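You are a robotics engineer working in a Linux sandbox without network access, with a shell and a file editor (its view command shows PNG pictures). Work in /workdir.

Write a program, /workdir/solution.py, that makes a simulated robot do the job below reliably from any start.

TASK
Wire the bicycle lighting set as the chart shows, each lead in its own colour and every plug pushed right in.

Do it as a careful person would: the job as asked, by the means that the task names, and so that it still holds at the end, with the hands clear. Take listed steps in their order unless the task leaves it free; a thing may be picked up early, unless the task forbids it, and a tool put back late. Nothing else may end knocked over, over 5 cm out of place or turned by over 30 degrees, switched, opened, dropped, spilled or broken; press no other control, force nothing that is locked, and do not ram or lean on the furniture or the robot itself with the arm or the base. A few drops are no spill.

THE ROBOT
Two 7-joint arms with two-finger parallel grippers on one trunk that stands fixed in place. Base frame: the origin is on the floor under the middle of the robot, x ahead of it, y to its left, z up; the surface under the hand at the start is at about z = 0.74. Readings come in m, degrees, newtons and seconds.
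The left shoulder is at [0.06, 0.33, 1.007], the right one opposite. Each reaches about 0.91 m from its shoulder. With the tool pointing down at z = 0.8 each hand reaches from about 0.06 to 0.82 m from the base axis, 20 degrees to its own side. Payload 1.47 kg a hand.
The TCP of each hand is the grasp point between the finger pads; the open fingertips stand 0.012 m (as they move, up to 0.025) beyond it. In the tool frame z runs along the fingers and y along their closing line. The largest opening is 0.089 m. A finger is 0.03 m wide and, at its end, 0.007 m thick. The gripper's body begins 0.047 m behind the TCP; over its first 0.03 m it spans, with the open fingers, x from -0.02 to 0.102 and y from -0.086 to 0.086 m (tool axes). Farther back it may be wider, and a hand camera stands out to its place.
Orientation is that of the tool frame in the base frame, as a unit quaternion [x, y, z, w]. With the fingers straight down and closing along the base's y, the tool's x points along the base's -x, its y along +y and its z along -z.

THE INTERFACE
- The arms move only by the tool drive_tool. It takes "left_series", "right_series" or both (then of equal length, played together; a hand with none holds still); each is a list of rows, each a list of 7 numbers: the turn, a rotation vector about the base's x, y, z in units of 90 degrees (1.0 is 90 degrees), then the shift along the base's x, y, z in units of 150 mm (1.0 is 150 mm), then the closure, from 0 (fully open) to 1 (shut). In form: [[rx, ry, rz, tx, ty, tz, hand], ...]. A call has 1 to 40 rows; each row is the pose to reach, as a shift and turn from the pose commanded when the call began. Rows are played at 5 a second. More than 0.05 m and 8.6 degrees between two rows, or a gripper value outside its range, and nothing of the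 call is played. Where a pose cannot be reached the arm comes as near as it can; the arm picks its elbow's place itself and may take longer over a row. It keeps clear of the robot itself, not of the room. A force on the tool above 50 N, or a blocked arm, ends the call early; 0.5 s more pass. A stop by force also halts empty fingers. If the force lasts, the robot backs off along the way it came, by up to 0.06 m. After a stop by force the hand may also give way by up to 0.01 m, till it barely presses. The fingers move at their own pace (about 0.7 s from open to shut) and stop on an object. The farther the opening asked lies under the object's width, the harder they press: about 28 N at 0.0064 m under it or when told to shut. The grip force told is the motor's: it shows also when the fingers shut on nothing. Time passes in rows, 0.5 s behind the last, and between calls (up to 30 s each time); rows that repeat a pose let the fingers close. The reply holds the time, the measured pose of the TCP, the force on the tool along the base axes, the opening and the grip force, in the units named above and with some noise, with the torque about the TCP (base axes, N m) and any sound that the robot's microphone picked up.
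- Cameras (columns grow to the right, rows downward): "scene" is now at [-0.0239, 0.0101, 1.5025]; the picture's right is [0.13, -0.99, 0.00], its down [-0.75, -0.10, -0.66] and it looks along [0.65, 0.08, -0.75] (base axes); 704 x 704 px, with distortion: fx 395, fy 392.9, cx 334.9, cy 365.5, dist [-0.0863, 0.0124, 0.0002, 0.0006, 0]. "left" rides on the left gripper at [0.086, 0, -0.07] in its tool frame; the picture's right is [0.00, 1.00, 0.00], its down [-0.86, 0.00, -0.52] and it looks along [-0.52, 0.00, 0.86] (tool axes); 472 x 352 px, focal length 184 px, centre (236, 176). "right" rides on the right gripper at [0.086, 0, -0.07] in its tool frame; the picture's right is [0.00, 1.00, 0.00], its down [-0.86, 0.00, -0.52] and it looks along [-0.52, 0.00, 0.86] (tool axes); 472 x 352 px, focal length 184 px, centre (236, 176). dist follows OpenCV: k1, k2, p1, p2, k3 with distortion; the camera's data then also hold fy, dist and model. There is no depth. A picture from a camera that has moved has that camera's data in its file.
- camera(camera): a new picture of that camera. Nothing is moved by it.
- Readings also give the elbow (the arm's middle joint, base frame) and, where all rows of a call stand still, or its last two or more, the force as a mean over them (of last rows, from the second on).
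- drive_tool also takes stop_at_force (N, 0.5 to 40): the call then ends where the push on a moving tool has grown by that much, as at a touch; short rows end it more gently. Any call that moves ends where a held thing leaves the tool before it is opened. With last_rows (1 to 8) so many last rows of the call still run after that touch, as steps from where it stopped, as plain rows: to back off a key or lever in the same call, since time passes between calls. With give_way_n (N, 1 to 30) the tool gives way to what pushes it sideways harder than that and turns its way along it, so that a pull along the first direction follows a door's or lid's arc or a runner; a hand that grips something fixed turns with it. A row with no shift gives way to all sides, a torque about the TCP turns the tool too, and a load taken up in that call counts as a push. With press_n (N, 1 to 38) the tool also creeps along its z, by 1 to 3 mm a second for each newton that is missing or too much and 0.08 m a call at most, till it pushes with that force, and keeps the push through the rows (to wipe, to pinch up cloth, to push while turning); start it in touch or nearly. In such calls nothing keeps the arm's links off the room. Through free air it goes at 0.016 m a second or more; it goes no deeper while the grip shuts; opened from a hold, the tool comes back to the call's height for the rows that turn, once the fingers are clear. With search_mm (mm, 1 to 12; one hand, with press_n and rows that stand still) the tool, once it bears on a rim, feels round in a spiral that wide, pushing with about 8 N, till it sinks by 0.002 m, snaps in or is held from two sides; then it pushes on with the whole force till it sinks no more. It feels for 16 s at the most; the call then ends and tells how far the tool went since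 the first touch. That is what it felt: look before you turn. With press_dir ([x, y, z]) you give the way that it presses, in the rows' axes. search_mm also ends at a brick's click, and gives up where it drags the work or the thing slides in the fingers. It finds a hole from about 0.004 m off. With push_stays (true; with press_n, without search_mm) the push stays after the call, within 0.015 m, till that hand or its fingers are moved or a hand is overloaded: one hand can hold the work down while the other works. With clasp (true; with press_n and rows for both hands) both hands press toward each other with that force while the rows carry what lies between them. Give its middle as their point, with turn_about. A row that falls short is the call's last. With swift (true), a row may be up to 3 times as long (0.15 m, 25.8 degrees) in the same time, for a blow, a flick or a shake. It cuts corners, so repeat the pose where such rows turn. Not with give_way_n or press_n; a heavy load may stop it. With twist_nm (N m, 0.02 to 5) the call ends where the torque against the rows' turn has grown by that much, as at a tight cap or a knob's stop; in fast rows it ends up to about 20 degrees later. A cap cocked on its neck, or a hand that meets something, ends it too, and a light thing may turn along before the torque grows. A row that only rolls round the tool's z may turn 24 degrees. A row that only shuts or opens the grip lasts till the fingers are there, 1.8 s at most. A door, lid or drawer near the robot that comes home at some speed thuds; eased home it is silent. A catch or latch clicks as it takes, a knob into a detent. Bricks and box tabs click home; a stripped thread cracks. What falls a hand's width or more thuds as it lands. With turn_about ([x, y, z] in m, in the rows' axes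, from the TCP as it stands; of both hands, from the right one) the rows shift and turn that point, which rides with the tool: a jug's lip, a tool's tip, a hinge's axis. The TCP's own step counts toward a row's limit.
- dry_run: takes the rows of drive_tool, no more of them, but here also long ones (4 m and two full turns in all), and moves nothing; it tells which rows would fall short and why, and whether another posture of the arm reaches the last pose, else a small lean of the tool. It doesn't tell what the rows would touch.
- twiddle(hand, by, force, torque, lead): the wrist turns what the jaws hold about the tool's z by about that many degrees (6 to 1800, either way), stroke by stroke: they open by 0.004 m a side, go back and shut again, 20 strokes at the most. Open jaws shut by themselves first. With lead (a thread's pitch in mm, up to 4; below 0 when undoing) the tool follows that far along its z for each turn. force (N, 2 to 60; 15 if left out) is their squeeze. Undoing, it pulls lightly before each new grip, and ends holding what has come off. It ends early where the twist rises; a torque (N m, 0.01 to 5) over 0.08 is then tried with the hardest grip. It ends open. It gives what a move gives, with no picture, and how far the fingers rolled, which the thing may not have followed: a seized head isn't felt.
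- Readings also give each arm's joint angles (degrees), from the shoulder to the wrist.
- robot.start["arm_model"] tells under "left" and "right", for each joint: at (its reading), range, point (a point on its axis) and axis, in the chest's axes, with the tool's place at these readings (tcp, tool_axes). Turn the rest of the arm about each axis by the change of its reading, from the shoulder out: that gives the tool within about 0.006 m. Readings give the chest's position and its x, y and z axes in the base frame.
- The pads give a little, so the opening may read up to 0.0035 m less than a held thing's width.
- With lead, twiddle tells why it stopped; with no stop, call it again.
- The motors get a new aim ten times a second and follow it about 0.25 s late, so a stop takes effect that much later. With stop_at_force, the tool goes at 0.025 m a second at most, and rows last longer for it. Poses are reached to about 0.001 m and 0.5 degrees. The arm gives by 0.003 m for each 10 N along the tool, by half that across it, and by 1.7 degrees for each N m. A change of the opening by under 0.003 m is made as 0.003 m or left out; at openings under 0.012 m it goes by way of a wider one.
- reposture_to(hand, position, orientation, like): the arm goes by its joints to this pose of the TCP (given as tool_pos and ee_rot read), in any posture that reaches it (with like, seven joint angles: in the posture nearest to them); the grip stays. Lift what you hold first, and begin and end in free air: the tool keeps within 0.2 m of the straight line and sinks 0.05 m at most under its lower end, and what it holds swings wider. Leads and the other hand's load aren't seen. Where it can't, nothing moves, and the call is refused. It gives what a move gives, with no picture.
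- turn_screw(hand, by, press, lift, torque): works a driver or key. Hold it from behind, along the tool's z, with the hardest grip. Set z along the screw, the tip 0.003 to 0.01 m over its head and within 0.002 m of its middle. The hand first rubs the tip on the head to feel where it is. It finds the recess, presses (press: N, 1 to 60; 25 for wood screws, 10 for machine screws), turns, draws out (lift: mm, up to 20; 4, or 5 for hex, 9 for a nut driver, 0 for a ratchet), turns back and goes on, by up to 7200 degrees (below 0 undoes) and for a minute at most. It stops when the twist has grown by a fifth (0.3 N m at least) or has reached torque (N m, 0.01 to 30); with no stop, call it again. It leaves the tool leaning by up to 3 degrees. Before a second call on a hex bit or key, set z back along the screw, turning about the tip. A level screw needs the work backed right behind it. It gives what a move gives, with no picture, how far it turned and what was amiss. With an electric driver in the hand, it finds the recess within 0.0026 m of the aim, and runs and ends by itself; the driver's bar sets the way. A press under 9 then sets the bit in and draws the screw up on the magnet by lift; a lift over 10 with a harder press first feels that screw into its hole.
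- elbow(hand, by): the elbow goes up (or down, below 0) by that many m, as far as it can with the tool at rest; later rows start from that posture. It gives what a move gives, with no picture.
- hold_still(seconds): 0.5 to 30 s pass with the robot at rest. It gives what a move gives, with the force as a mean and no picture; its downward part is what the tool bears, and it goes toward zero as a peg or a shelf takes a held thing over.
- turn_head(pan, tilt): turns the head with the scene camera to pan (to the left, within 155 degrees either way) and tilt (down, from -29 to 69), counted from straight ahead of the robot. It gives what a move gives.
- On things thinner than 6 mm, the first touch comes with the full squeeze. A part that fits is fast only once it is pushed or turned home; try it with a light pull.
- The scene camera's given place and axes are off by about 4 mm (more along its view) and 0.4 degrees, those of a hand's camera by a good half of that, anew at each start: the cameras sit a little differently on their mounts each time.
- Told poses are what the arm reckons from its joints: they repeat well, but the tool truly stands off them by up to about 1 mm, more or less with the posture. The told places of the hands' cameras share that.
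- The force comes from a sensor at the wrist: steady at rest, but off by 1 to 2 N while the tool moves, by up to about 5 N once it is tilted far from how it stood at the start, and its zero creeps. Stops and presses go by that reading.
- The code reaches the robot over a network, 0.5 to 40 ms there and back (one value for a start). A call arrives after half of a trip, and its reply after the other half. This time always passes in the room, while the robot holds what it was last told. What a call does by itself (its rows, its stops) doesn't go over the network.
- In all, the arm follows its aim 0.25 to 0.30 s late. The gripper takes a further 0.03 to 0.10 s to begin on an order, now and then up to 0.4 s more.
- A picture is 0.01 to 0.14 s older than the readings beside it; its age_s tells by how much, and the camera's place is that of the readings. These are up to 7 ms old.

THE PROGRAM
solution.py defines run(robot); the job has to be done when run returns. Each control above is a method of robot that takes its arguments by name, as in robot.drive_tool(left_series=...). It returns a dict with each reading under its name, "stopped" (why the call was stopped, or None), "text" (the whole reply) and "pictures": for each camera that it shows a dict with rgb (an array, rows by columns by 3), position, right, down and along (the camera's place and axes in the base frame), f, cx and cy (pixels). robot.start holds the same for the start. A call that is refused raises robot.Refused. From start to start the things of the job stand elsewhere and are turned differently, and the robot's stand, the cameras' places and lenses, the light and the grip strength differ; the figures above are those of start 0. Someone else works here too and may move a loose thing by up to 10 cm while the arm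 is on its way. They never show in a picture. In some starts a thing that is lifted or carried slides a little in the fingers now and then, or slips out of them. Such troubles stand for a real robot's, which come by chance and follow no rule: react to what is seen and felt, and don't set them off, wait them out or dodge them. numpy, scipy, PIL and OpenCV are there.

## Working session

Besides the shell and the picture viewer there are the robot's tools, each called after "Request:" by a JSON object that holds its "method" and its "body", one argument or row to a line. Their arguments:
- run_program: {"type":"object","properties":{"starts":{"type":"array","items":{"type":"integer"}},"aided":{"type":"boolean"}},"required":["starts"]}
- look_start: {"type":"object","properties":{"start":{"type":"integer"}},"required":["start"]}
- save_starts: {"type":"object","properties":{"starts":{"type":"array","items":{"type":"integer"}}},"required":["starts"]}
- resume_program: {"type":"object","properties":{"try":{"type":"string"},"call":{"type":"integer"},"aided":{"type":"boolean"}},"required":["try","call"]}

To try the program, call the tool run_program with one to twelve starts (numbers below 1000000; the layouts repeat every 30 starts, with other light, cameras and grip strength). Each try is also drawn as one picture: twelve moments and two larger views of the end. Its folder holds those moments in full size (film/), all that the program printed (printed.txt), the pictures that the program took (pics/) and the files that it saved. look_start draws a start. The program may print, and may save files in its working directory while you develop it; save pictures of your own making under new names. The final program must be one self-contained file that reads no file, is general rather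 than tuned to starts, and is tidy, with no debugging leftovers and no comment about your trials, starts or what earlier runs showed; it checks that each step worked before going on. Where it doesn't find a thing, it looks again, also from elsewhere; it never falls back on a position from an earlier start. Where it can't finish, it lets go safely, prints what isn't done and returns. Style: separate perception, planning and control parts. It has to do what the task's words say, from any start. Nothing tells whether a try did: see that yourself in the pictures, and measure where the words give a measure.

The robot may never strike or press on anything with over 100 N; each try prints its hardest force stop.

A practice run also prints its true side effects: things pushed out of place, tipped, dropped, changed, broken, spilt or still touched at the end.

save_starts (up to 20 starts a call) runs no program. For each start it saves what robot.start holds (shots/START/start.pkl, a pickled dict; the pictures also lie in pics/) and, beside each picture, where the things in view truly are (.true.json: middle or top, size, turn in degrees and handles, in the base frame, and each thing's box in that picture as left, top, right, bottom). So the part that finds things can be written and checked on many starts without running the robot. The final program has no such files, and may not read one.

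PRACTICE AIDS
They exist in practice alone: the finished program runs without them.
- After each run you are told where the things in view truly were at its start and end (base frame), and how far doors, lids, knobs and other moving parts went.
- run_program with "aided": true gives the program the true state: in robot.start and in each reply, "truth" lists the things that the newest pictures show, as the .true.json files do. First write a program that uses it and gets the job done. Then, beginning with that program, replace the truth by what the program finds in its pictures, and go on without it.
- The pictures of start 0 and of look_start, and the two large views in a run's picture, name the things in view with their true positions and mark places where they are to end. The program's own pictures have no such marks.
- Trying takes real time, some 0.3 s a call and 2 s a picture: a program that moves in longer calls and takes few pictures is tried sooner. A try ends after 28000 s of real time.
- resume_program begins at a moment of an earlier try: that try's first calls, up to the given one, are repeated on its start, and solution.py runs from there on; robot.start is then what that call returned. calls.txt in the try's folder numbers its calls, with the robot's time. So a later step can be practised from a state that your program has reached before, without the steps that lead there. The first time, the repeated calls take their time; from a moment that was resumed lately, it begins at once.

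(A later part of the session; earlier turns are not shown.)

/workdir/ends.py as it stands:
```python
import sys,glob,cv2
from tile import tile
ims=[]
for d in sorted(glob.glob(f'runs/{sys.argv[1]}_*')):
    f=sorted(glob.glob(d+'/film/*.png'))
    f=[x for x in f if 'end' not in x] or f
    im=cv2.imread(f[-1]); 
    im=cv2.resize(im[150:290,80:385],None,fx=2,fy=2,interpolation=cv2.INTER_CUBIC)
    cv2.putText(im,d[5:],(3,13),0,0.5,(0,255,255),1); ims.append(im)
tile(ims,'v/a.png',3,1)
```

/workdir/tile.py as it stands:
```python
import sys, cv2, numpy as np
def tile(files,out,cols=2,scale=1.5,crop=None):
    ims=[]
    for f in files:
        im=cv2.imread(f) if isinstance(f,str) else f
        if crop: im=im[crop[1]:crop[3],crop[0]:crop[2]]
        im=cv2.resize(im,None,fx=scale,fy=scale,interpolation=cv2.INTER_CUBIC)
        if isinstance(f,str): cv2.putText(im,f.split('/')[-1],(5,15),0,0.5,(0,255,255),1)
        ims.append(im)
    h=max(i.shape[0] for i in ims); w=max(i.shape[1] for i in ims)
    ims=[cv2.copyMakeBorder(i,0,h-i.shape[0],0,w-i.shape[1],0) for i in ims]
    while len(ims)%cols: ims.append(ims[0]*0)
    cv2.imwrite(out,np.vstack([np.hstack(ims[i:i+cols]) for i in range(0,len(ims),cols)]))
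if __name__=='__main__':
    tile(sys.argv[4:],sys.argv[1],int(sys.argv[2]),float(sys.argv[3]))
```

Request:
{"method": "run_program", "body": {
  "starts": [420012,430034,440025,450016,460007,470028,480020,490011,500032,510029,520014,530029]
}}

```text
start 420012: the program ran to its end; ended at 972 s after 535 calls; force stops 0; side effects: none; picture: runs/033_start420012/film.png
truly, at the start (base frame, m): red lead middle [0.499, 0.048, 0.747]; red plug middle [0.601, 0.122, 0.746], turned -66.0 degrees; red plug middle [0.628, 0.062, 0.746], turned -66.0 degrees; green lead middle [0.436, -0.336, 0.743]; green plug middle [0.564, -0.341, 0.746], turned -107.0 degrees; green plug middle [0.545, -0.404, 0.746], turned -107.0 degrees; white lead middle [0.476, 0.384, 0.743]; white plug middle [0.595, 0.431, 0.746], turned -83.0 degrees; white plug middle [0.603, 0.366, 0.746], turned -83.0 degrees; yellow lead middle [0.521, -0.011, 0.743]; yellow plug middle [0.645, -0.045, 0.746], turned -120.0 degrees; yellow plug middle [0.612, -0.102, 0.746], turned -120.0 degrees; blue lead middle [0.405, 0.16, 0.742]; blue plug middle [0.533, 0.156, 0.746], turned -107.0 degrees; blue plug middle [0.514, 0.092, 0.746], turned -107.0 degrees; orange lead middle [0.521, -0.198, 0.743]
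truly, at the end (base frame, m): red lead middle [0.587, 0.221, 0.761]; red plug middle [0.695, 0.35, 0.78], turned -90.0 degrees; red plug middle [0.695, 0.085, 0.779], turned -90.0 degrees; green lead middle [0.582, 0.137, 0.762]; green plug middle [0.695, 0.255, 0.78], turned -90.0 degrees; green plug middle [0.695, 0.017, 0.78], turned -89.0 degrees; white lead middle [0.573, 0.107, 0.758]; white plug middle [0.695, 0.16, 0.78], turned -90.0 degrees; white plug middle [0.695, 0.051, 0.78], turned -90.0 degrees; yellow lead middle [0.575, -0.114, 0.757]; yellow plug middle [0.695, -0.051, 0.78], turned -90.0 degrees; yellow plug middle [0.695, -0.16, 0.78], turned -90.0 degrees; blue lead middle [0.582, -0.137, 0.762]; blue plug middle [0.695, -0.017, 0.78], turned -90.0 degrees; blue plug middle [0.695, -0.255, 0.78], turned -90.0 degrees; orange lead middle [0.587, -0.219, 0.758]
chart: 1 - red - DYNAMO
chart: 2 - white - SPEEDOMETER
chart: 3 - green - BATTERY
chart: 4 - blue - HORN
chart: 5 - yellow - FRONT LAMP
chart: 6 - orange - REAR LAMP
red plug is in
red plug is in
yellow plug is in
yellow plug is in
orange plug is in
orange plug is in
blue plug is in
blue plug is in
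white plug is in
white plug is in
green plug is in
green plug is in
all leads are in

start 430034: the program ran to its end; ended at 1163 s after 621 calls; force stops 0; side effects: none; picture: runs/033_start430034/film.png
truly, at the start (base frame, m): red lead middle [0.485, 0.124, 0.743]; red plug middle [0.61, 0.154, 0.746], turned -91.0 degrees; red plug middle [0.609, 0.088, 0.746], turned -91.0 degrees; green lead middle [0.424, -0.27, 0.743]; green plug middle [0.546, -0.23, 0.746], turned -87.0 degrees; green plug middle [0.55, -0.296, 0.746], turned -87.0 degrees; white lead middle [0.544, 0.431, 0.743]; white plug middle [0.671, 0.418, 0.746], turned -111.0 degrees; white plug middle [0.648, 0.356, 0.746], turned -111.0 degrees; yellow lead middle [0.486, -0.029, 0.743]; yellow plug middle [0.614, -0.022, 0.746], turned -102.0 degrees; yellow plug middle [0.6, -0.086, 0.746], turned -102.0 degrees; blue lead middle [0.465, 0.273, 0.743]; blue plug middle [0.593, 0.272, 0.746], turned -105.0 degrees; blue plug middle [0.575, 0.208, 0.746], turned -105.0 degrees; orange lead middle [0.53, -0.24, 0.744]
truly, at the end (base frame, m): red lead middle [0.587, 0.218, 0.757]; red plug middle [0.695, 0.35, 0.78], turned -90.0 degrees; red plug middle [0.695, 0.085, 0.779], turned -90.0 degrees; green lead middle [0.582, 0.135, 0.761]; green plug middle [0.695, 0.255, 0.779], turned -90.0 degrees; green plug middle [0.695, 0.017, 0.78], turned -90.0 degrees; white lead middle [0.574, 0.116, 0.757]; white plug middle [0.695, 0.16, 0.78], turned -90.0 degrees; white plug middle [0.695, 0.051, 0.78], turned -90.0 degrees; yellow lead middle [0.573, -0.11, 0.758]; yellow plug middle [0.695, -0.051, 0.78], turned -90.0 degrees; yellow plug middle [0.695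, -0.16, 0.78], turned -90.0 degrees; blue lead middle [0.581, -0.135, 0.765]; blue plug middle [0.695, -0.017, 0.78], turned -90.0 degrees; blue plug middle [0.695, -0.255, 0.78], turned -90.0 degrees; orange lead middle [0.586, -0.214, 0.759]
chart: 1 - red - DYNAMO
chart: 2 - white - SPEEDOMETER
chart: 3 - green - BATTERY
chart: 4 - blue - HORN
chart: 5 - yellow - FRONT LAMP
chart: 6 - orange - REAR LAMP
yellow plug is in
yellow plug is in
orange plug is in
orange plug is in
blue plug is in
blue plug is in
red plug is in
red plug is in
white plug is in
white plug is in
green plug is in
green plug is in
all leads are in

start 440025: the program ran to its end; ended at 1473 s after 773 calls; force stops 0; side effects: none; picture: runs/033_start440025/film.png
truly, at the start (base frame, m): red lead middle [0.485, -0.136, 0.743]; red plug middle [0.606, -0.103, 0.746], turned -89.0 degrees; red plug middle [0.611, -0.168, 0.746], turned -98.0 degrees; green lead middle [0.397, -0.373, 0.741]; green plug middle [0.522, -0.401, 0.746], turned -117.0 degrees; green plug middle [0.492, -0.459, 0.746], turned -117.0 degrees; white lead middle [0.498, 0.244, 0.743]; white plug middle [0.613, 0.299, 0.746], turned -77.0 degrees; white plug middle [0.627, 0.234, 0.746], turned -80.0 degrees; yellow lead middle [0.512, -0.159, 0.744]; yellow plug middle [0.639, -0.136, 0.746], turned -93.0 degrees; yellow plug middle [0.633, -0.202, 0.746], turned -93.0 degrees; blue lead middle [0.483, 0.111, 0.743]; blue plug middle [0.606, 0.134, 0.746], turned -93.0 degrees; blue plug middle [0.608, 0.069, 0.746], turned -99.0 degrees; orange lead middle [0.523, -0.326, 0.743]
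truly, at the end (base frame, m): red lead middle [0.587, 0.118, 0.759]; red plug middle [0.695, 0.25, 0.78], turned -89.0 degrees; red plug middle [0.695, -0.015, 0.78], turned -90.0 degrees; green lead middle [0.582, 0.037, 0.76]; green plug middle [0.694, 0.155, 0.779], turned -89.0 degrees; green plug middle [0.695, -0.083, 0.78], turned -90.0 degrees; white lead middle [0.573, 0.004, 0.756]; white plug middle [0.695, 0.06, 0.779], turned -90.0 degrees; white plug middle [0.695, -0.049, 0.78], turned -90.0 degrees; yellow lead middle [0.573, -0.21, 0.757]; yellow plug middle [0.695, -0.151, 0.78], turned -90.0 degrees; yellow plug middle [0.695, -0.26, 0.779], turned -90.0 degrees; blue lead middle [0.582, -0.238, 0.761]; blue plug middle [0.695, -0.117, 0.78], turned -89.0 degrees; blue plug middle [0.695, -0.355, 0.78], turned -90.0 degrees; orange lead middle [0.586, -0.317, 0.762]
chart: 1 - red - DYNAMO
chart: 2 - white - SPEEDOMETER
chart: 3 - green - BATTERY
chart: 4 - blue - HORN
chart: 5 - yellow - FRONT LAMP
chart: 6 - orange - REAR LAMP
yellow plug is in
yellow plug is in
blue plug is in
trying again: the fingers met something beside the blue plug
blue plug is in
white plug is in
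white plug is in
red plug is in
red plug is in
green plug is in
green plug is in
orange plug is in
orange plug is in
all leads are in

start 450016: the program ran to its end; ended at 1458 s after 683 calls; force stops 0; side effects: none; picture: runs/033_start450016/film.png
truly, at the start (base frame, m): red lead middle [0.509, 0.021, 0.744]; red plug middle [0.631, 0.058, 0.746], turned -86.0 degrees; red plug middle [0.636, -0.008, 0.746], turned -90.0 degrees; green lead middle [0.459, -0.385, 0.743]; green plug middle [0.558, -0.304, 0.746], turned -66.0 degrees; green plug middle [0.585, -0.364, 0.746], turned -66.0 degrees; white lead middle [0.409, 0.366, 0.742]; white plug middle [0.535, 0.394, 0.746], turned -92.0 degrees; white plug middle [0.532, 0.328, 0.746], turned -92.0 degrees; yellow lead middle [0.527, -0.151, 0.746]; yellow plug middle [0.635, -0.085, 0.746], turned -70.0 degrees; yellow plug middle [0.658, -0.147, 0.746], turned -70.0 degrees; blue lead middle [0.498, 0.117, 0.744]; blue plug middle [0.594, 0.203, 0.746], turned -62.0 degrees; blue plug middle [0.623, 0.144, 0.746], turned -65.0 degrees; orange lead middle [0.451, -0.142, 0.743]
truly, at the end (base frame, m): red lead middle [0.619, 0.209, 0.766]; red plug middle [0.695, 0.085, 0.78], turned -90.0 degrees; red plug middle [0.695, 0.35, 0.78], turned 90.0 degrees; green lead middle [0.582, 0.137, 0.761]; green plug middle [0.695, 0.255, 0.78], turned -90.0 degrees; green plug middle [0.695, 0.017, 0.78], turned -90.0 degrees; white lead middle [0.574, 0.111, 0.756]; white plug middle [0.695, 0.16, 0.78], turned -90.0 degrees; white plug middle [0.695, 0.051, 0.78], turned -90.0 degrees; yellow lead middle [0.573, -0.113, 0.757]; yellow plug middle [0.695, -0.051, 0.78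], turned -90.0 degrees; yellow plug middle [0.695, -0.16, 0.779], turned -90.0 degrees; blue lead middle [0.581, -0.136, 0.763]; blue plug middle [0.695, -0.017, 0.78], turned -90.0 degrees; blue plug middle [0.695, -0.255, 0.78], turned -90.0 degrees; orange lead middle [0.587, -0.219, 0.76]
chart: 1 - red - DYNAMO
chart: 2 - white - SPEEDOMETER
chart: 3 - green - BATTERY
chart: 4 - blue - HORN
chart: 5 - yellow - FRONT LAMP
chart: 6 - orange - REAR LAMP
yellow plug is in
yellow plug is in
orange plug is in
orange plug is in
blue plug is in
blue plug is in
white plug is in
white plug is in
red plug is in
red plug is in
green plug is in
green plug is in
all leads are in

start 460007: the program ran to its end; ended at 1367 s after 714 calls; force stops 0; side effects: none; picture: runs/033_start460007/film.png
truly, at the start (base frame, m): red lead middle [0.494, 0.136, 0.744]; red plug middle [0.617, 0.172, 0.746], turned -88.0 degrees; red plug middle [0.62, 0.106, 0.746], turned -88.0 degrees; green lead middle [0.352, -0.224, 0.742]; green plug middle [0.477, -0.19, 0.746], turned -93.0 degrees; green plug middle [0.474, -0.258, 0.746], turned -89.0 degrees; white lead middle [0.407, 0.34, 0.743]; white plug middle [0.513, 0.413, 0.746], turned -70.0 degrees; white plug middle [0.535, 0.35, 0.746], turned -70.0 degrees; yellow lead middle [0.426, -0.023, 0.743]; yellow plug middle [0.544, 0.028, 0.746], turned -82.0 degrees; yellow plug middle [0.554, -0.037, 0.746], turned -82.0 degrees; blue lead middle [0.403, 0.172, 0.743]; blue plug middle [0.526, 0.207, 0.746], turned -89.0 degrees; blue plug middle [0.527, 0.141, 0.746], turned -89.0 degrees; orange lead middle [0.425, -0.137, 0.743]
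truly, at the end (base frame, m): red lead middle [0.537, 0.266, 0.758]; red plug middle [0.645, 0.4, 0.78], turned -89.0 degrees; red plug middle [0.645, 0.135, 0.78], turned -91.0 degrees; green lead middle [0.533, 0.187, 0.758]; green plug middle [0.645, 0.305, 0.78], turned -89.0 degrees; green plug middle [0.645, 0.067, 0.78], turned -91.0 degrees; white lead middle [0.523, 0.152, 0.759]; white plug middle [0.645, 0.21, 0.779], turned -90.0 degrees; white plug middle [0.645, 0.101, 0.78], turned -90.0 degrees; yellow lead middle [0.526, -0.074, 0.756]; yellow plug middle [0.645, -0.001, 0.78], turned -90.0 degrees; yellow plug middle [0.644, -0.11, 0.78], turned -90.0 degrees; blue lead middle [0.532, -0.085, 0.761]; blue plug middle [0.645, 0.033, 0.78], turned -89.0 degrees; blue plug middle [0.645, -0.205, 0.78], turned -90.0 degrees; orange lead middle [0.537, -0.167, 0.76]
chart: 1 - red - DYNAMO
chart: 2 - white - SPEEDOMETER
chart: 3 - green - BATTERY
chart: 4 - blue - HORN
chart: 5 - yellow - FRONT LAMP
chart: 6 - orange - REAR LAMP
red plug is in
red plug is in
yellow plug is in
yellow plug is in
green plug is in
green plug is in
orange plug is in
orange plug is in
blue plug is in
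blue plug is in
white plug is in
white plug is in
all leads are in

start 470028: the program ran to its end; ended at 1326 s after 701 calls; force stops 0; side effects: none; picture: runs/033_start470028/film.png
truly, at the start (base frame, m): red lead middle [0.402, 0.037, 0.744]; red plug middle [0.492, 0.121, 0.746], turned -69.0 degrees; red plug middle [0.535, 0.059, 0.746], turned -63.0 degrees; green lead middle [0.428, -0.331, 0.743]; green plug middle [0.556, -0.333, 0.746], turned -105.0 degrees; green plug middle [0.539, -0.396, 0.746], turned -105.0 degrees; white lead middle [0.345, 0.423, 0.743]; white plug middle [0.473, 0.427, 0.746], turned -103.0 degrees; white plug middle [0.458, 0.362, 0.746], turned -103.0 degrees; yellow lead middle [0.379, 0.012, 0.743]; yellow plug middle [0.505, -0.017, 0.747], turned -108.0 degrees; yellow plug middle [0.473, -0.074, 0.746], turned -116.0 degrees; blue lead middle [0.35, 0.247, 0.743]; blue plug middle [0.462, 0.309, 0.746], turned -76.0 degrees; blue plug middle [0.478, 0.245, 0.746], turned -76.0 degrees; orange lead middle [0.351, -0.222, 0.743]
truly, at the end (base frame, m): red lead middle [0.487, 0.267, 0.759]; red plug middle [0.595, 0.4, 0.779], turned -90.0 degrees; red plug middle [0.595, 0.135, 0.78], turned -91.0 degrees; green lead middle [0.482, 0.188, 0.76]; green plug middle [0.595, 0.305, 0.779], turned -90.0 degrees; green plug middle [0.595, 0.067, 0.78], turned -90.0 degrees; white lead middle [0.475, 0.152, 0.756]; white plug middle [0.595, 0.21, 0.78], turned -90.0 degrees; white plug middle [0.595, 0.101, 0.779], turned -90.0 degrees; yellow lead middle [0.476, -0.076, 0.756]; yellow plug middle [0.594, -0.001, 0.779], turned -90.0 degrees; yellow plug middle [0.595, -0.11, 0.78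], turned -90.0 degrees; blue lead middle [0.482, -0.085, 0.761]; blue plug middle [0.595, 0.033, 0.78], turned -90.0 degrees; blue plug middle [0.595, -0.205, 0.78], turned -90.0 degrees; orange lead middle [0.487, -0.167, 0.76]
chart: 1 - red - DYNAMO
chart: 2 - white - SPEEDOMETER
chart: 3 - green - BATTERY
chart: 4 - blue - HORN
chart: 5 - yellow - FRONT LAMP
chart: 6 - orange - REAR LAMP
yellow plug is in
yellow plug is in
orange plug is in
orange plug is in
blue plug is in
blue plug is in
trying again: the white cord isn't where it was seen
trying again: the fingers met something beside the white plug
white plug is in
trying again: the fingers met something beside the white plug
white plug is in
red plug is in
red plug is in
green plug is in
green plug is in
all leads are in

start 480020: the program ran to its end; ended at 1466 s after 757 calls; force stops 0; side effects: none; picture: runs/033_start480020/film.png
truly, at the start (base frame, m): red lead middle [0.46, 0.073, 0.744]; red plug middle [0.581, 0.12, 0.746], turned -84.0 degrees; red plug middle [0.587, 0.054, 0.747], turned -84.0 degrees; green lead middle [0.535, -0.302, 0.743]; green plug middle [0.663, -0.293, 0.746], turned -101.0 degrees; green plug middle [0.65, -0.358, 0.746], turned -101.0 degrees; white lead middle [0.427, 0.434, 0.743]; white plug middle [0.552, 0.408, 0.746], turned -117.0 degrees; white plug middle [0.523, 0.349, 0.746], turned -117.0 degrees; yellow lead middle [0.484, -0.002, 0.744]; yellow plug middle [0.612, -0.013, 0.746], turned -108.0 degrees; yellow plug middle [0.59, -0.076, 0.746], turned -107.0 degrees; blue lead middle [0.501, 0.288, 0.743]; blue plug middle [0.629, 0.28, 0.746], turned -108.0 degrees; blue plug middle [0.608, 0.218, 0.746], turned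 -108.0 degrees; orange lead middle [0.378, -0.11, 0.738]
truly, at the end (base frame, m): red lead middle [0.587, 0.269, 0.759]; red plug middle [0.695, 0.4, 0.78], turned -90.0 degrees; red plug middle [0.695, 0.135, 0.78], turned -90.0 degrees; green lead middle [0.582, 0.192, 0.761]; green plug middle [0.695, 0.305, 0.78], turned -90.0 degrees; green plug middle [0.695, 0.067, 0.781], turned -90.0 degrees; white lead middle [0.574, 0.16, 0.757]; white plug middle [0.695, 0.21, 0.78], turned -90.0 degrees; white plug middle [0.695, 0.101, 0.78], turned -90.0 degrees; yellow lead middle [0.573, -0.052, 0.758]; yellow plug middle [0.695, -0.001, 0.78], turned -90.0 degrees; yellow plug middle [0.695, -0.11, 0.779], turned -90.0 degrees; blue lead middle [0.581, -0.087, 0.762]; blue plug middle [0.694, 0.033, 0.781], turned -90.0 degrees; blue plug middle [0.695, -0.205, 0.78], turned -90.0 degrees; orange lead middle [0.587, -0.168, 0.758]
chart: 1 - red - DYNAMO
chart: 2 - white - SPEEDOMETER
chart: 3 - green - BATTERY
chart: 4 - blue - HORN
chart: 5 - yellow - FRONT LAMP
chart: 6 - orange - REAR LAMP
orange plug is in
orange plug is in
yellow plug is in
yellow plug is in
blue plug is in
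blue plug is in
white plug is in
white plug is in
red plug is in
red plug is in
green plug is in
green plug is in
all leads are in

start 490011: the program ran to its end; ended at 1634 s after 839 calls; force stops 0; side effects: none; picture: runs/033_start490011/film.png
truly, at the start (base frame, m): red lead middle [0.485, 0.027, 0.743]; red plug middle [0.613, 0.043, 0.746], turned -98.0 degrees; red plug middle [0.604, -0.022, 0.746], turned -98.0 degrees; green lead middle [0.381, -0.23, 0.743]; green plug middle [0.497, -0.175, 0.746], turned -80.0 degrees; green plug middle [0.509, -0.24, 0.746], turned -80.0 degrees; white lead middle [0.492, 0.446, 0.743]; white plug middle [0.618, 0.473, 0.746], turned -93.0 degrees; white plug middle [0.615, 0.407, 0.746], turned -93.0 degrees; yellow lead middle [0.417, 0.013, 0.744]; yellow plug middle [0.546, 0.018, 0.746], turned -102.0 degrees; yellow plug middle [0.531, -0.046, 0.746], turned -103.0 degrees; blue lead middle [0.471, 0.19, 0.743]; blue plug middle [0.588, 0.244, 0.746], turned -80.0 degrees; blue plug middle [0.599, 0.179, 0.746], turned -80.0 degrees; orange lead middle [0.485, -0.185, 0.744]
truly, at the end (base frame, m): red lead middle [0.536, 0.268, 0.761]; red plug middle [0.645, 0.4, 0.78], turned -90.0 degrees; red plug middle [0.645, 0.135, 0.779], turned -90.0 degrees; green lead middle [0.532, 0.186, 0.761]; green plug middle [0.645, 0.305, 0.78], turned -90.0 degrees; green plug middle [0.644, 0.067, 0.78], turned -91.0 degrees; white lead middle [0.524, 0.163, 0.757]; white plug middle [0.645, 0.21, 0.78], turned -90.0 degrees; white plug middle [0.645, 0.101, 0.78], turned -90.0 degrees; yellow lead middle [0.524, -0.061, 0.756]; yellow plug middle [0.645, -0.001, 0.78], turned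 -90.0 degrees; yellow plug middle [0.645, -0.11, 0.78], turned -90.0 degrees; blue lead middle [0.532, -0.085, 0.761]; blue plug middle [0.645, 0.033, 0.779], turned -90.0 degrees; blue plug middle [0.645, -0.205, 0.78], turned -91.0 degrees; orange lead middle [0.536, -0.166, 0.759]
chart: 1 - red - DYNAMO
chart: 2 - white - SPEEDOMETER
chart: 3 - green - BATTERY
chart: 4 - blue - HORN
chart: 5 - yellow - FRONT LAMP
chart: 6 - orange - REAR LAMP
yellow plug is in
yellow plug is in
red plug is in
orange plug is in
orange plug is in
blue plug is in
blue plug is in
white plug is in
white plug is in
green plug is in
green plug is in
red plug is in
all leads are in

start 500032: the program ran to its end; ended at 1048 s after 566 calls; force stops 0; side effects: none; picture: runs/033_start500032/film.png
truly, at the start (base frame, m): red lead middle [0.448, -0.005, 0.744]; red plug middle [0.575, 0.004, 0.746], turned -99.0 degrees; red plug middle [0.564, -0.061, 0.746], turned -99.0 degrees; green lead middle [0.428, -0.457, 0.743]; green plug middle [0.556, -0.47, 0.746], turned -110.0 degrees; green plug middle [0.533, -0.532, 0.746], turned -110.0 degrees; white lead middle [0.387, 0.313, 0.743]; white plug middle [0.515, 0.299, 0.746], turned -111.0 degrees; white plug middle [0.491, 0.237, 0.746], turned -111.0 degrees; yellow lead middle [0.426, -0.166, 0.743]; yellow plug middle [0.542, -0.112, 0.746], turned -80.0 degrees; yellow plug middle [0.554, -0.177, 0.746], turned -80.0 degrees; blue lead middle [0.418, 0.051, 0.743]; blue plug middle [0.534, 0.107, 0.746], turned -79.0 degrees; blue plug middle [0.546, 0.042, 0.747], turned -79.0 degrees; orange lead middle [0.473, -0.342, 0.743]
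truly, at the end (base frame, m): red lead middle [0.537, 0.118, 0.758]; red plug middle [0.645, 0.25, 0.78], turned -90.0 degrees; red plug middle [0.645, -0.015, 0.78], turned -90.0 degrees; green lead middle [0.532, 0.038, 0.762]; green plug middle [0.645, 0.155, 0.78], turned -90.0 degrees; green plug middle [0.645, -0.083, 0.78], turned -90.0 degrees; white lead middle [0.523, 0.011, 0.757]; white plug middle [0.645, 0.06, 0.78], turned -90.0 degrees; white plug middle [0.645, -0.049, 0.779], turned -91.0 degrees; yellow lead middle [0.527, -0.225, 0.757]; yellow plug middle [0.645, -0.151, 0.78], turned -90.0 degrees; yellow plug middle [0.645, -0.26, 0.78], turned -90.0 degrees; blue lead middle [0.532, -0.235, 0.762]; blue plug middle [0.644, -0.117, 0.78], turned -90.0 degrees; blue plug middle [0.645, -0.355, 0.779], turned -90.0 degrees; orange lead middle [0.537, -0.318, 0.759]
chart: 1 - red - DYNAMO
chart: 2 - white - SPEEDOMETER
chart: 3 - green - BATTERY
chart: 4 - blue - HORN
chart: 5 - yellow - FRONT LAMP
chart: 6 - orange - REAR LAMP
yellow plug is in
yellow plug is in
orange plug is in
orange plug is in
blue plug is in
blue plug is in
red plug is in
red plug is in
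white plug is in
white plug is in
green plug is in
green plug is in
all leads are in

start 510029: the program ran to its end; ended at 1156 s after 617 calls; force stops 0; side effects: none; picture: runs/033_start510029/film.png
truly, at the start (base frame, m): red lead middle [0.409, 0.1, 0.748]; red plug middle [0.534, 0.133, 0.747], turned -92.0 degrees; red plug middle [0.531, 0.067, 0.747], turned -92.0 degrees; green lead middle [0.371, -0.214, 0.742]; green plug middle [0.494, -0.178, 0.746], turned -88.0 degrees; green plug middle [0.496, -0.244, 0.746], turned -88.0 degrees; white lead middle [0.469, 0.318, 0.743]; white plug middle [0.548, 0.419, 0.746], turned -53.0 degrees; white plug middle [0.588, 0.366, 0.746], turned -53.0 degrees; yellow lead middle [0.498, 0.014, 0.743]; yellow plug middle [0.595, 0.101, 0.746], turned -95.0 degrees; yellow plug middle [0.59, 0.035, 0.746], turned -95.0 degrees; blue lead middle [0.337, 0.152, 0.74]; blue plug middle [0.457, 0.196, 0.746], turned -85.0 degrees; blue plug middle [0.463, 0.131, 0.746], turned -85.0 degrees; orange lead middle [0.471, -0.222, 0.745]
truly, at the end (base frame, m): red lead middle [0.538, 0.271, 0.762]; red plug middle [0.645, 0.4, 0.78], turned -90.0 degrees; red plug middle [0.644, 0.135, 0.781], turned -90.0 degrees; green lead middle [0.533, 0.187, 0.759]; green plug middle [0.645, 0.305, 0.78], turned -90.0 degrees; green plug middle [0.645, 0.067, 0.78], turned -90.0 degrees; white lead middle [0.523, 0.16, 0.759]; white plug middle [0.645, 0.21, 0.78], turned -90.0 degrees; white plug middle [0.645, 0.101, 0.78], turned -90.0 degrees; yellow lead middle [0.555, -0.113, 0.76]; yellow plug middle [0.645, -0.001, 0.78], turned -90.0 degrees; yellow plug middle [0.645, -0.11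, 0.78], turned -90.0 degrees; blue lead middle [0.532, -0.087, 0.759]; blue plug middle [0.645, 0.033, 0.78], turned -90.0 degrees; blue plug middle [0.645, -0.205, 0.78], turned -90.0 degrees; orange lead middle [0.537, -0.168, 0.758]
chart: 1 - red - DYNAMO
chart: 2 - white - SPEEDOMETER
chart: 3 - green - BATTERY
chart: 4 - blue - HORN
chart: 5 - yellow - FRONT LAMP
chart: 6 - orange - REAR LAMP
red plug is in
red plug is in
yellow plug is in
yellow plug is in
green plug is in
green plug is in
orange plug is in
orange plug is in
blue plug is in
blue plug is in
white plug is in
white plug is in
all leads are in

start 520014: the program ran to its end; ended at 1151 s after 612 calls; force stops 0; side effects: none; picture: runs/033_start520014/film.png
truly, at the start (base frame, m): red lead middle [0.495, 0.068, 0.743]; red plug middle [0.621, 0.092, 0.746], turned -94.0 degrees; red plug middle [0.616, 0.026, 0.746], turned -94.0 degrees; green lead middle [0.343, -0.402, 0.741]; green plug middle [0.468, -0.372, 0.746], turned -91.0 degrees; green plug middle [0.466, -0.438, 0.746], turned -91.0 degrees; white lead middle [0.492, 0.202, 0.743]; white plug middle [0.616, 0.232, 0.746], turned -91.0 degrees; white plug middle [0.615, 0.166, 0.746], turned -92.0 degrees; yellow lead middle [0.397, -0.069, 0.743]; yellow plug middle [0.524, -0.055, 0.746], turned -99.0 degrees; yellow plug middle [0.514, -0.12, 0.746], turned -99.0 degrees; blue lead middle [0.425, 0.114, 0.745]; blue plug middle [0.548, 0.153, 0.747], turned -87.0 degrees; blue plug middle [0.549, 0.087, 0.746], turned -87.0 degrees; orange lead middle [0.479, -0.116, 0.744]
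truly, at the end (base frame, m): red lead middle [0.537, 0.168, 0.758]; red plug middle [0.645, 0.3, 0.78], turned -89.0 degrees; red plug middle [0.645, 0.035, 0.78], turned -90.0 degrees; green lead middle [0.533, 0.092, 0.762]; green plug middle [0.645, 0.205, 0.78], turned -90.0 degrees; green plug middle [0.645, -0.033, 0.779], turned -90.0 degrees; white lead middle [0.523, 0.059, 0.757]; white plug middle [0.645, 0.11, 0.779], turned -90.0 degrees; white plug middle [0.645, 0.001, 0.78], turned -90.0 degrees; yellow lead middle [0.524, -0.162, 0.757]; yellow plug middle [0.645, -0.101, 0.78], turned -90.0 degrees; yellow plug middle [0.645, -0.21, 0.779], turned -90.0 degrees; blue lead middle [0.532, -0.184, 0.762]; blue plug middle [0.645, -0.067, 0.78], turned -90.0 degrees; blue plug middle [0.645, -0.305, 0.78], turned -90.0 degrees; orange lead middle [0.537, -0.268, 0.758]
chart: 1 - red - DYNAMO
chart: 2 - white - SPEEDOMETER
chart: 3 - green - BATTERY
chart: 4 - blue - HORN
chart: 5 - yellow - FRONT LAMP
chart: 6 - orange - REAR LAMP
orange plug is in
orange plug is in
yellow plug is in
yellow plug is in
blue plug is in
blue plug is in
red plug is in
red plug is in
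white plug is in
white plug is in
green plug is in
green plug is in
all leads are in

start 530029: the program ran to its end; ended at 1052 s after 569 calls; force stops 0; side effects: none; picture: runs/033_start530029/film.png
truly, at the start (base frame, m): red lead middle [0.383, 0.083, 0.743]; red plug middle [0.488, 0.157, 0.746], turned -70.0 degrees; red plug middle [0.51, 0.095, 0.746], turned -70.0 degrees; green lead middle [0.332, -0.264, 0.743]; green plug middle [0.43, -0.182, 0.747], turned -64.0 degrees; green plug middle [0.458, -0.242, 0.747], turned -65.0 degrees; white lead middle [0.36, 0.369, 0.744]; white plug middle [0.461, 0.446, 0.746], turned -67.0 degrees; white plug middle [0.487, 0.386, 0.746], turned -69.0 degrees; yellow lead middle [0.391, -0.114, 0.743]; yellow plug middle [0.487, -0.03, 0.746], turned -61.0 degrees; yellow plug middle [0.518, -0.088, 0.746], turned -66.0 degrees; blue lead middle [0.447, 0.319, 0.743]; blue plug middle [0.568, 0.357, 0.746], turned -90.0 degrees; blue plug middle [0.572, 0.291, 0.746], turned -88.0 degrees; orange lead middle [0.432, -0.211, 0.744]
truly, at the end (base frame, m): red lead middle [0.487, 0.267, 0.758]; red plug middle [0.595, 0.4, 0.78], turned -89.0 degrees; red plug middle [0.595, 0.135, 0.78], turned -91.0 degrees; green lead middle [0.483, 0.189, 0.758]; green plug middle [0.594, 0.305, 0.78], turned -89.0 degrees; green plug middle [0.595, 0.067, 0.779], turned -90.0 degrees; white lead middle [0.473, 0.154, 0.758]; white plug middle [0.595, 0.21, 0.779], turned -90.0 degrees; white plug middle [0.595, 0.101, 0.78], turned -90.0 degrees; yellow lead middle [0.473, -0.061, 0.757]; yellow plug middle [0.595, -0.001, 0.78], turned -90.0 degrees; yellow plug middle [0.594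, -0.11, 0.779], turned -90.0 degrees; blue lead middle [0.482, -0.088, 0.761]; blue plug middle [0.595, 0.033, 0.78], turned -90.0 degrees; blue plug middle [0.595, -0.205, 0.78], turned -90.0 degrees; orange lead middle [0.487, -0.169, 0.758]
chart: 1 - red - DYNAMO
chart: 2 - white - SPEEDOMETER
chart: 3 - green - BATTERY
chart: 4 - blue - HORN
chart: 5 - yellow - FRONT LAMP
chart: 6 - orange - REAR LAMP
red plug is in
red plug is in
green plug is in
green plug is in
white plug is in
white plug is in
orange plug is in
orange plug is in
yellow plug is in
yellow plug is in
blue plug is in
blue plug is in
all leads are in
```

```bash
cd /workdir; cat > orange.py <<'EOF'
import glob,cv2,sys
from tile import tile
ims=[]
for d in sorted(glob.glob(f'runs/{sys.argv[1]}_*')):
    f=sorted([x for x in glob.glob(d+'/pics/*.png') if 'scene' not in x],key=lambda x:int(x.split('/')[-1].split('_')[0]))
    for x in (f[-4],f[-1]):
        im=cv2.resize(cv2.imread(x)[105:215,160:312],None,fx=2,fy=2,interpolation=cv2.INTER_CUBIC)
        cv2.putText(im,d[14:],(3,13),0,0.5,(0,255,255),1); ims.append(im)
tile(ims,'v/b.png',6,1)
EOF
python orange.py 033; sed -i 's/im\[150:290,80:385\],None,fx=2,fy=2/im[140:290,170:480],None,fx=2,fy=2/' ends.py; python ends.py 033; cmp sol.py solution.py && cmp solution.py runs/033_start530029/solution.py && echo same
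```

```text
same
```

View /workdir/v/b.png

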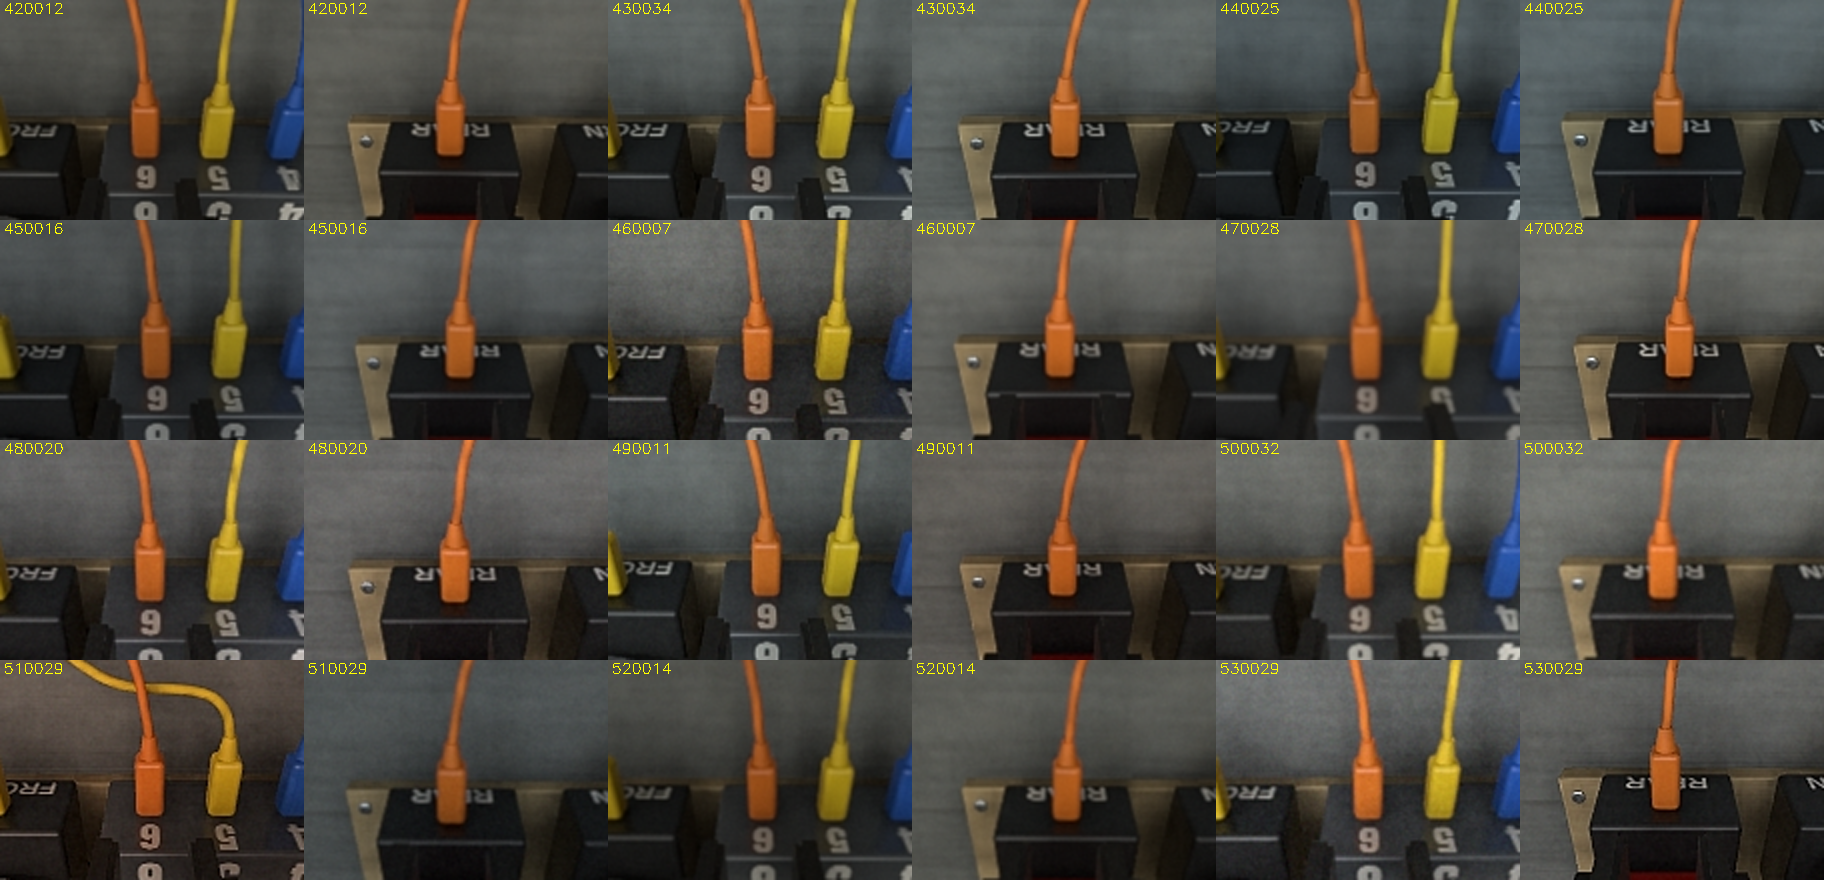

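View /workdir/v/a.png

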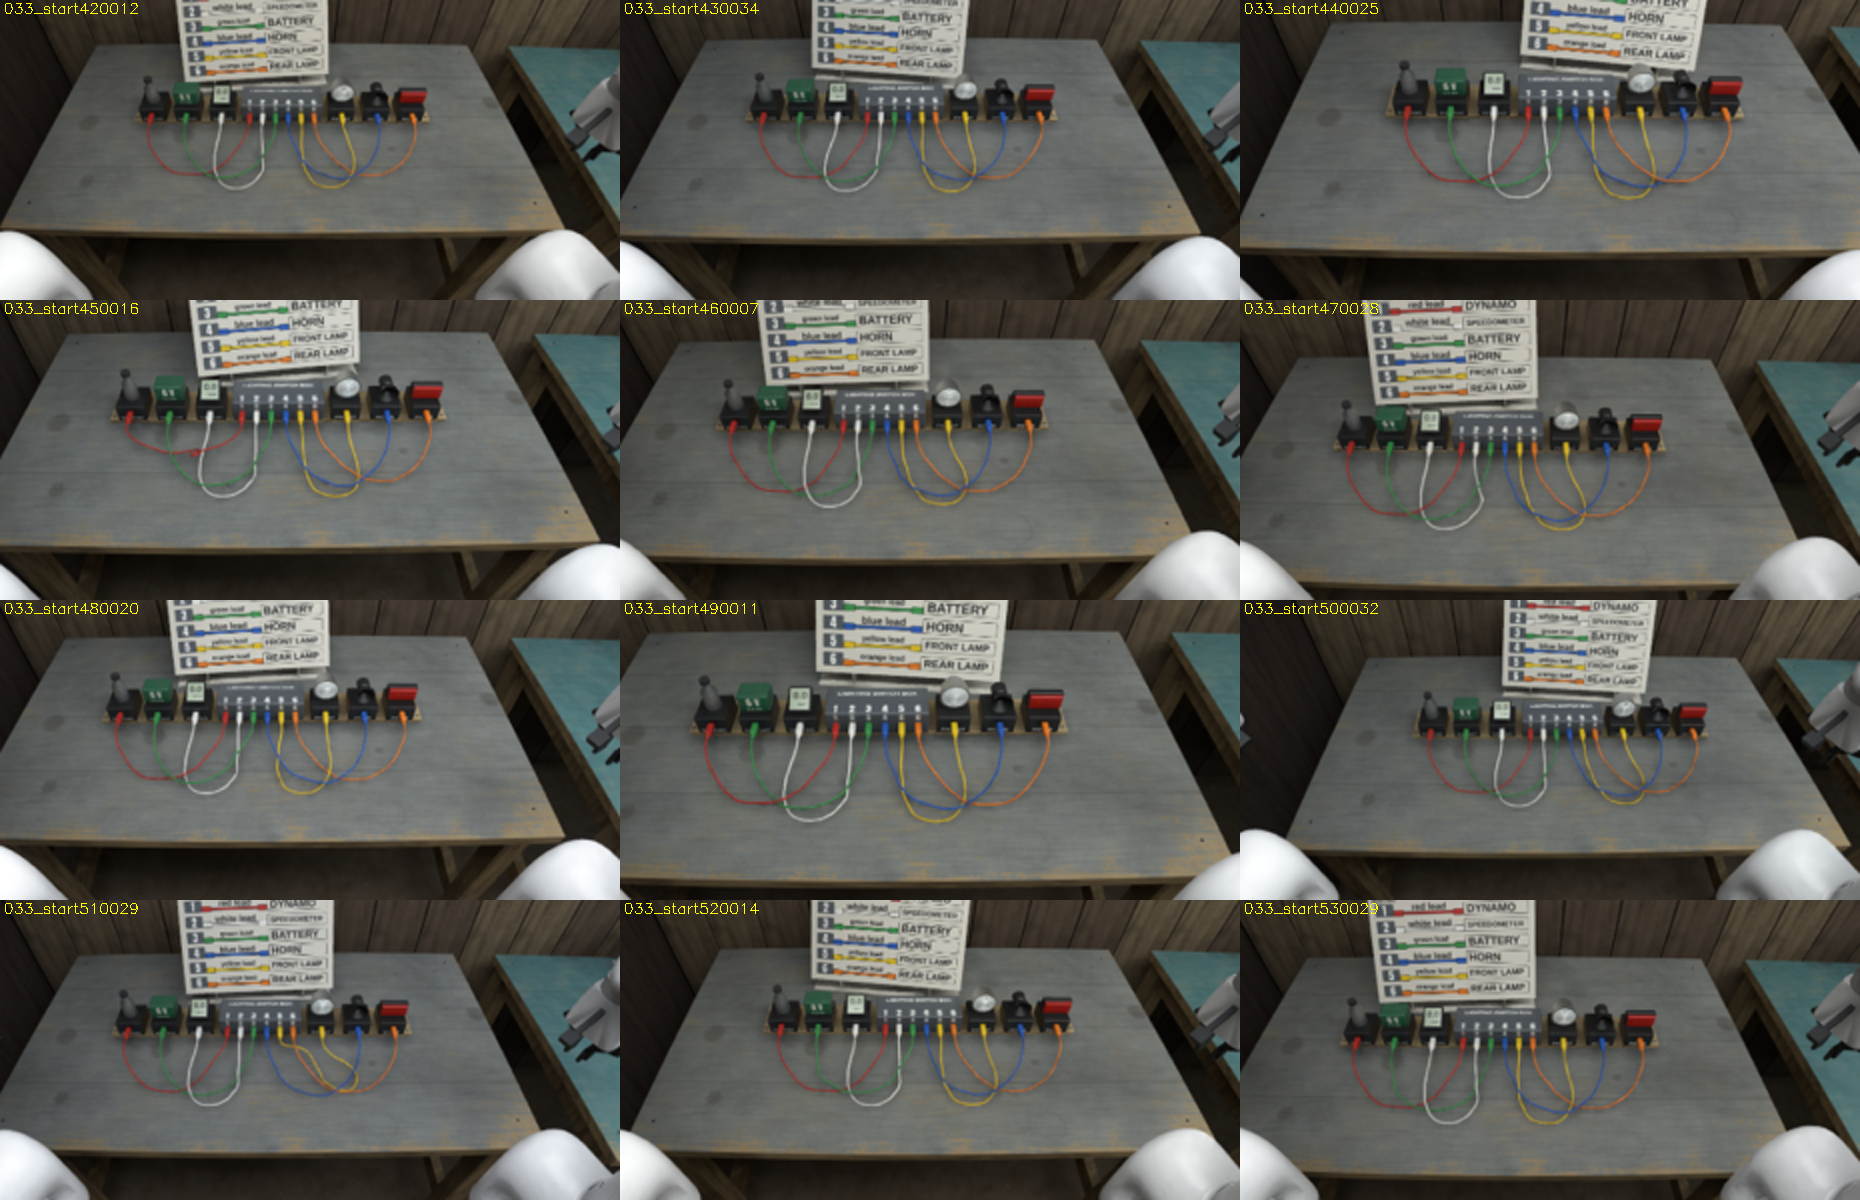

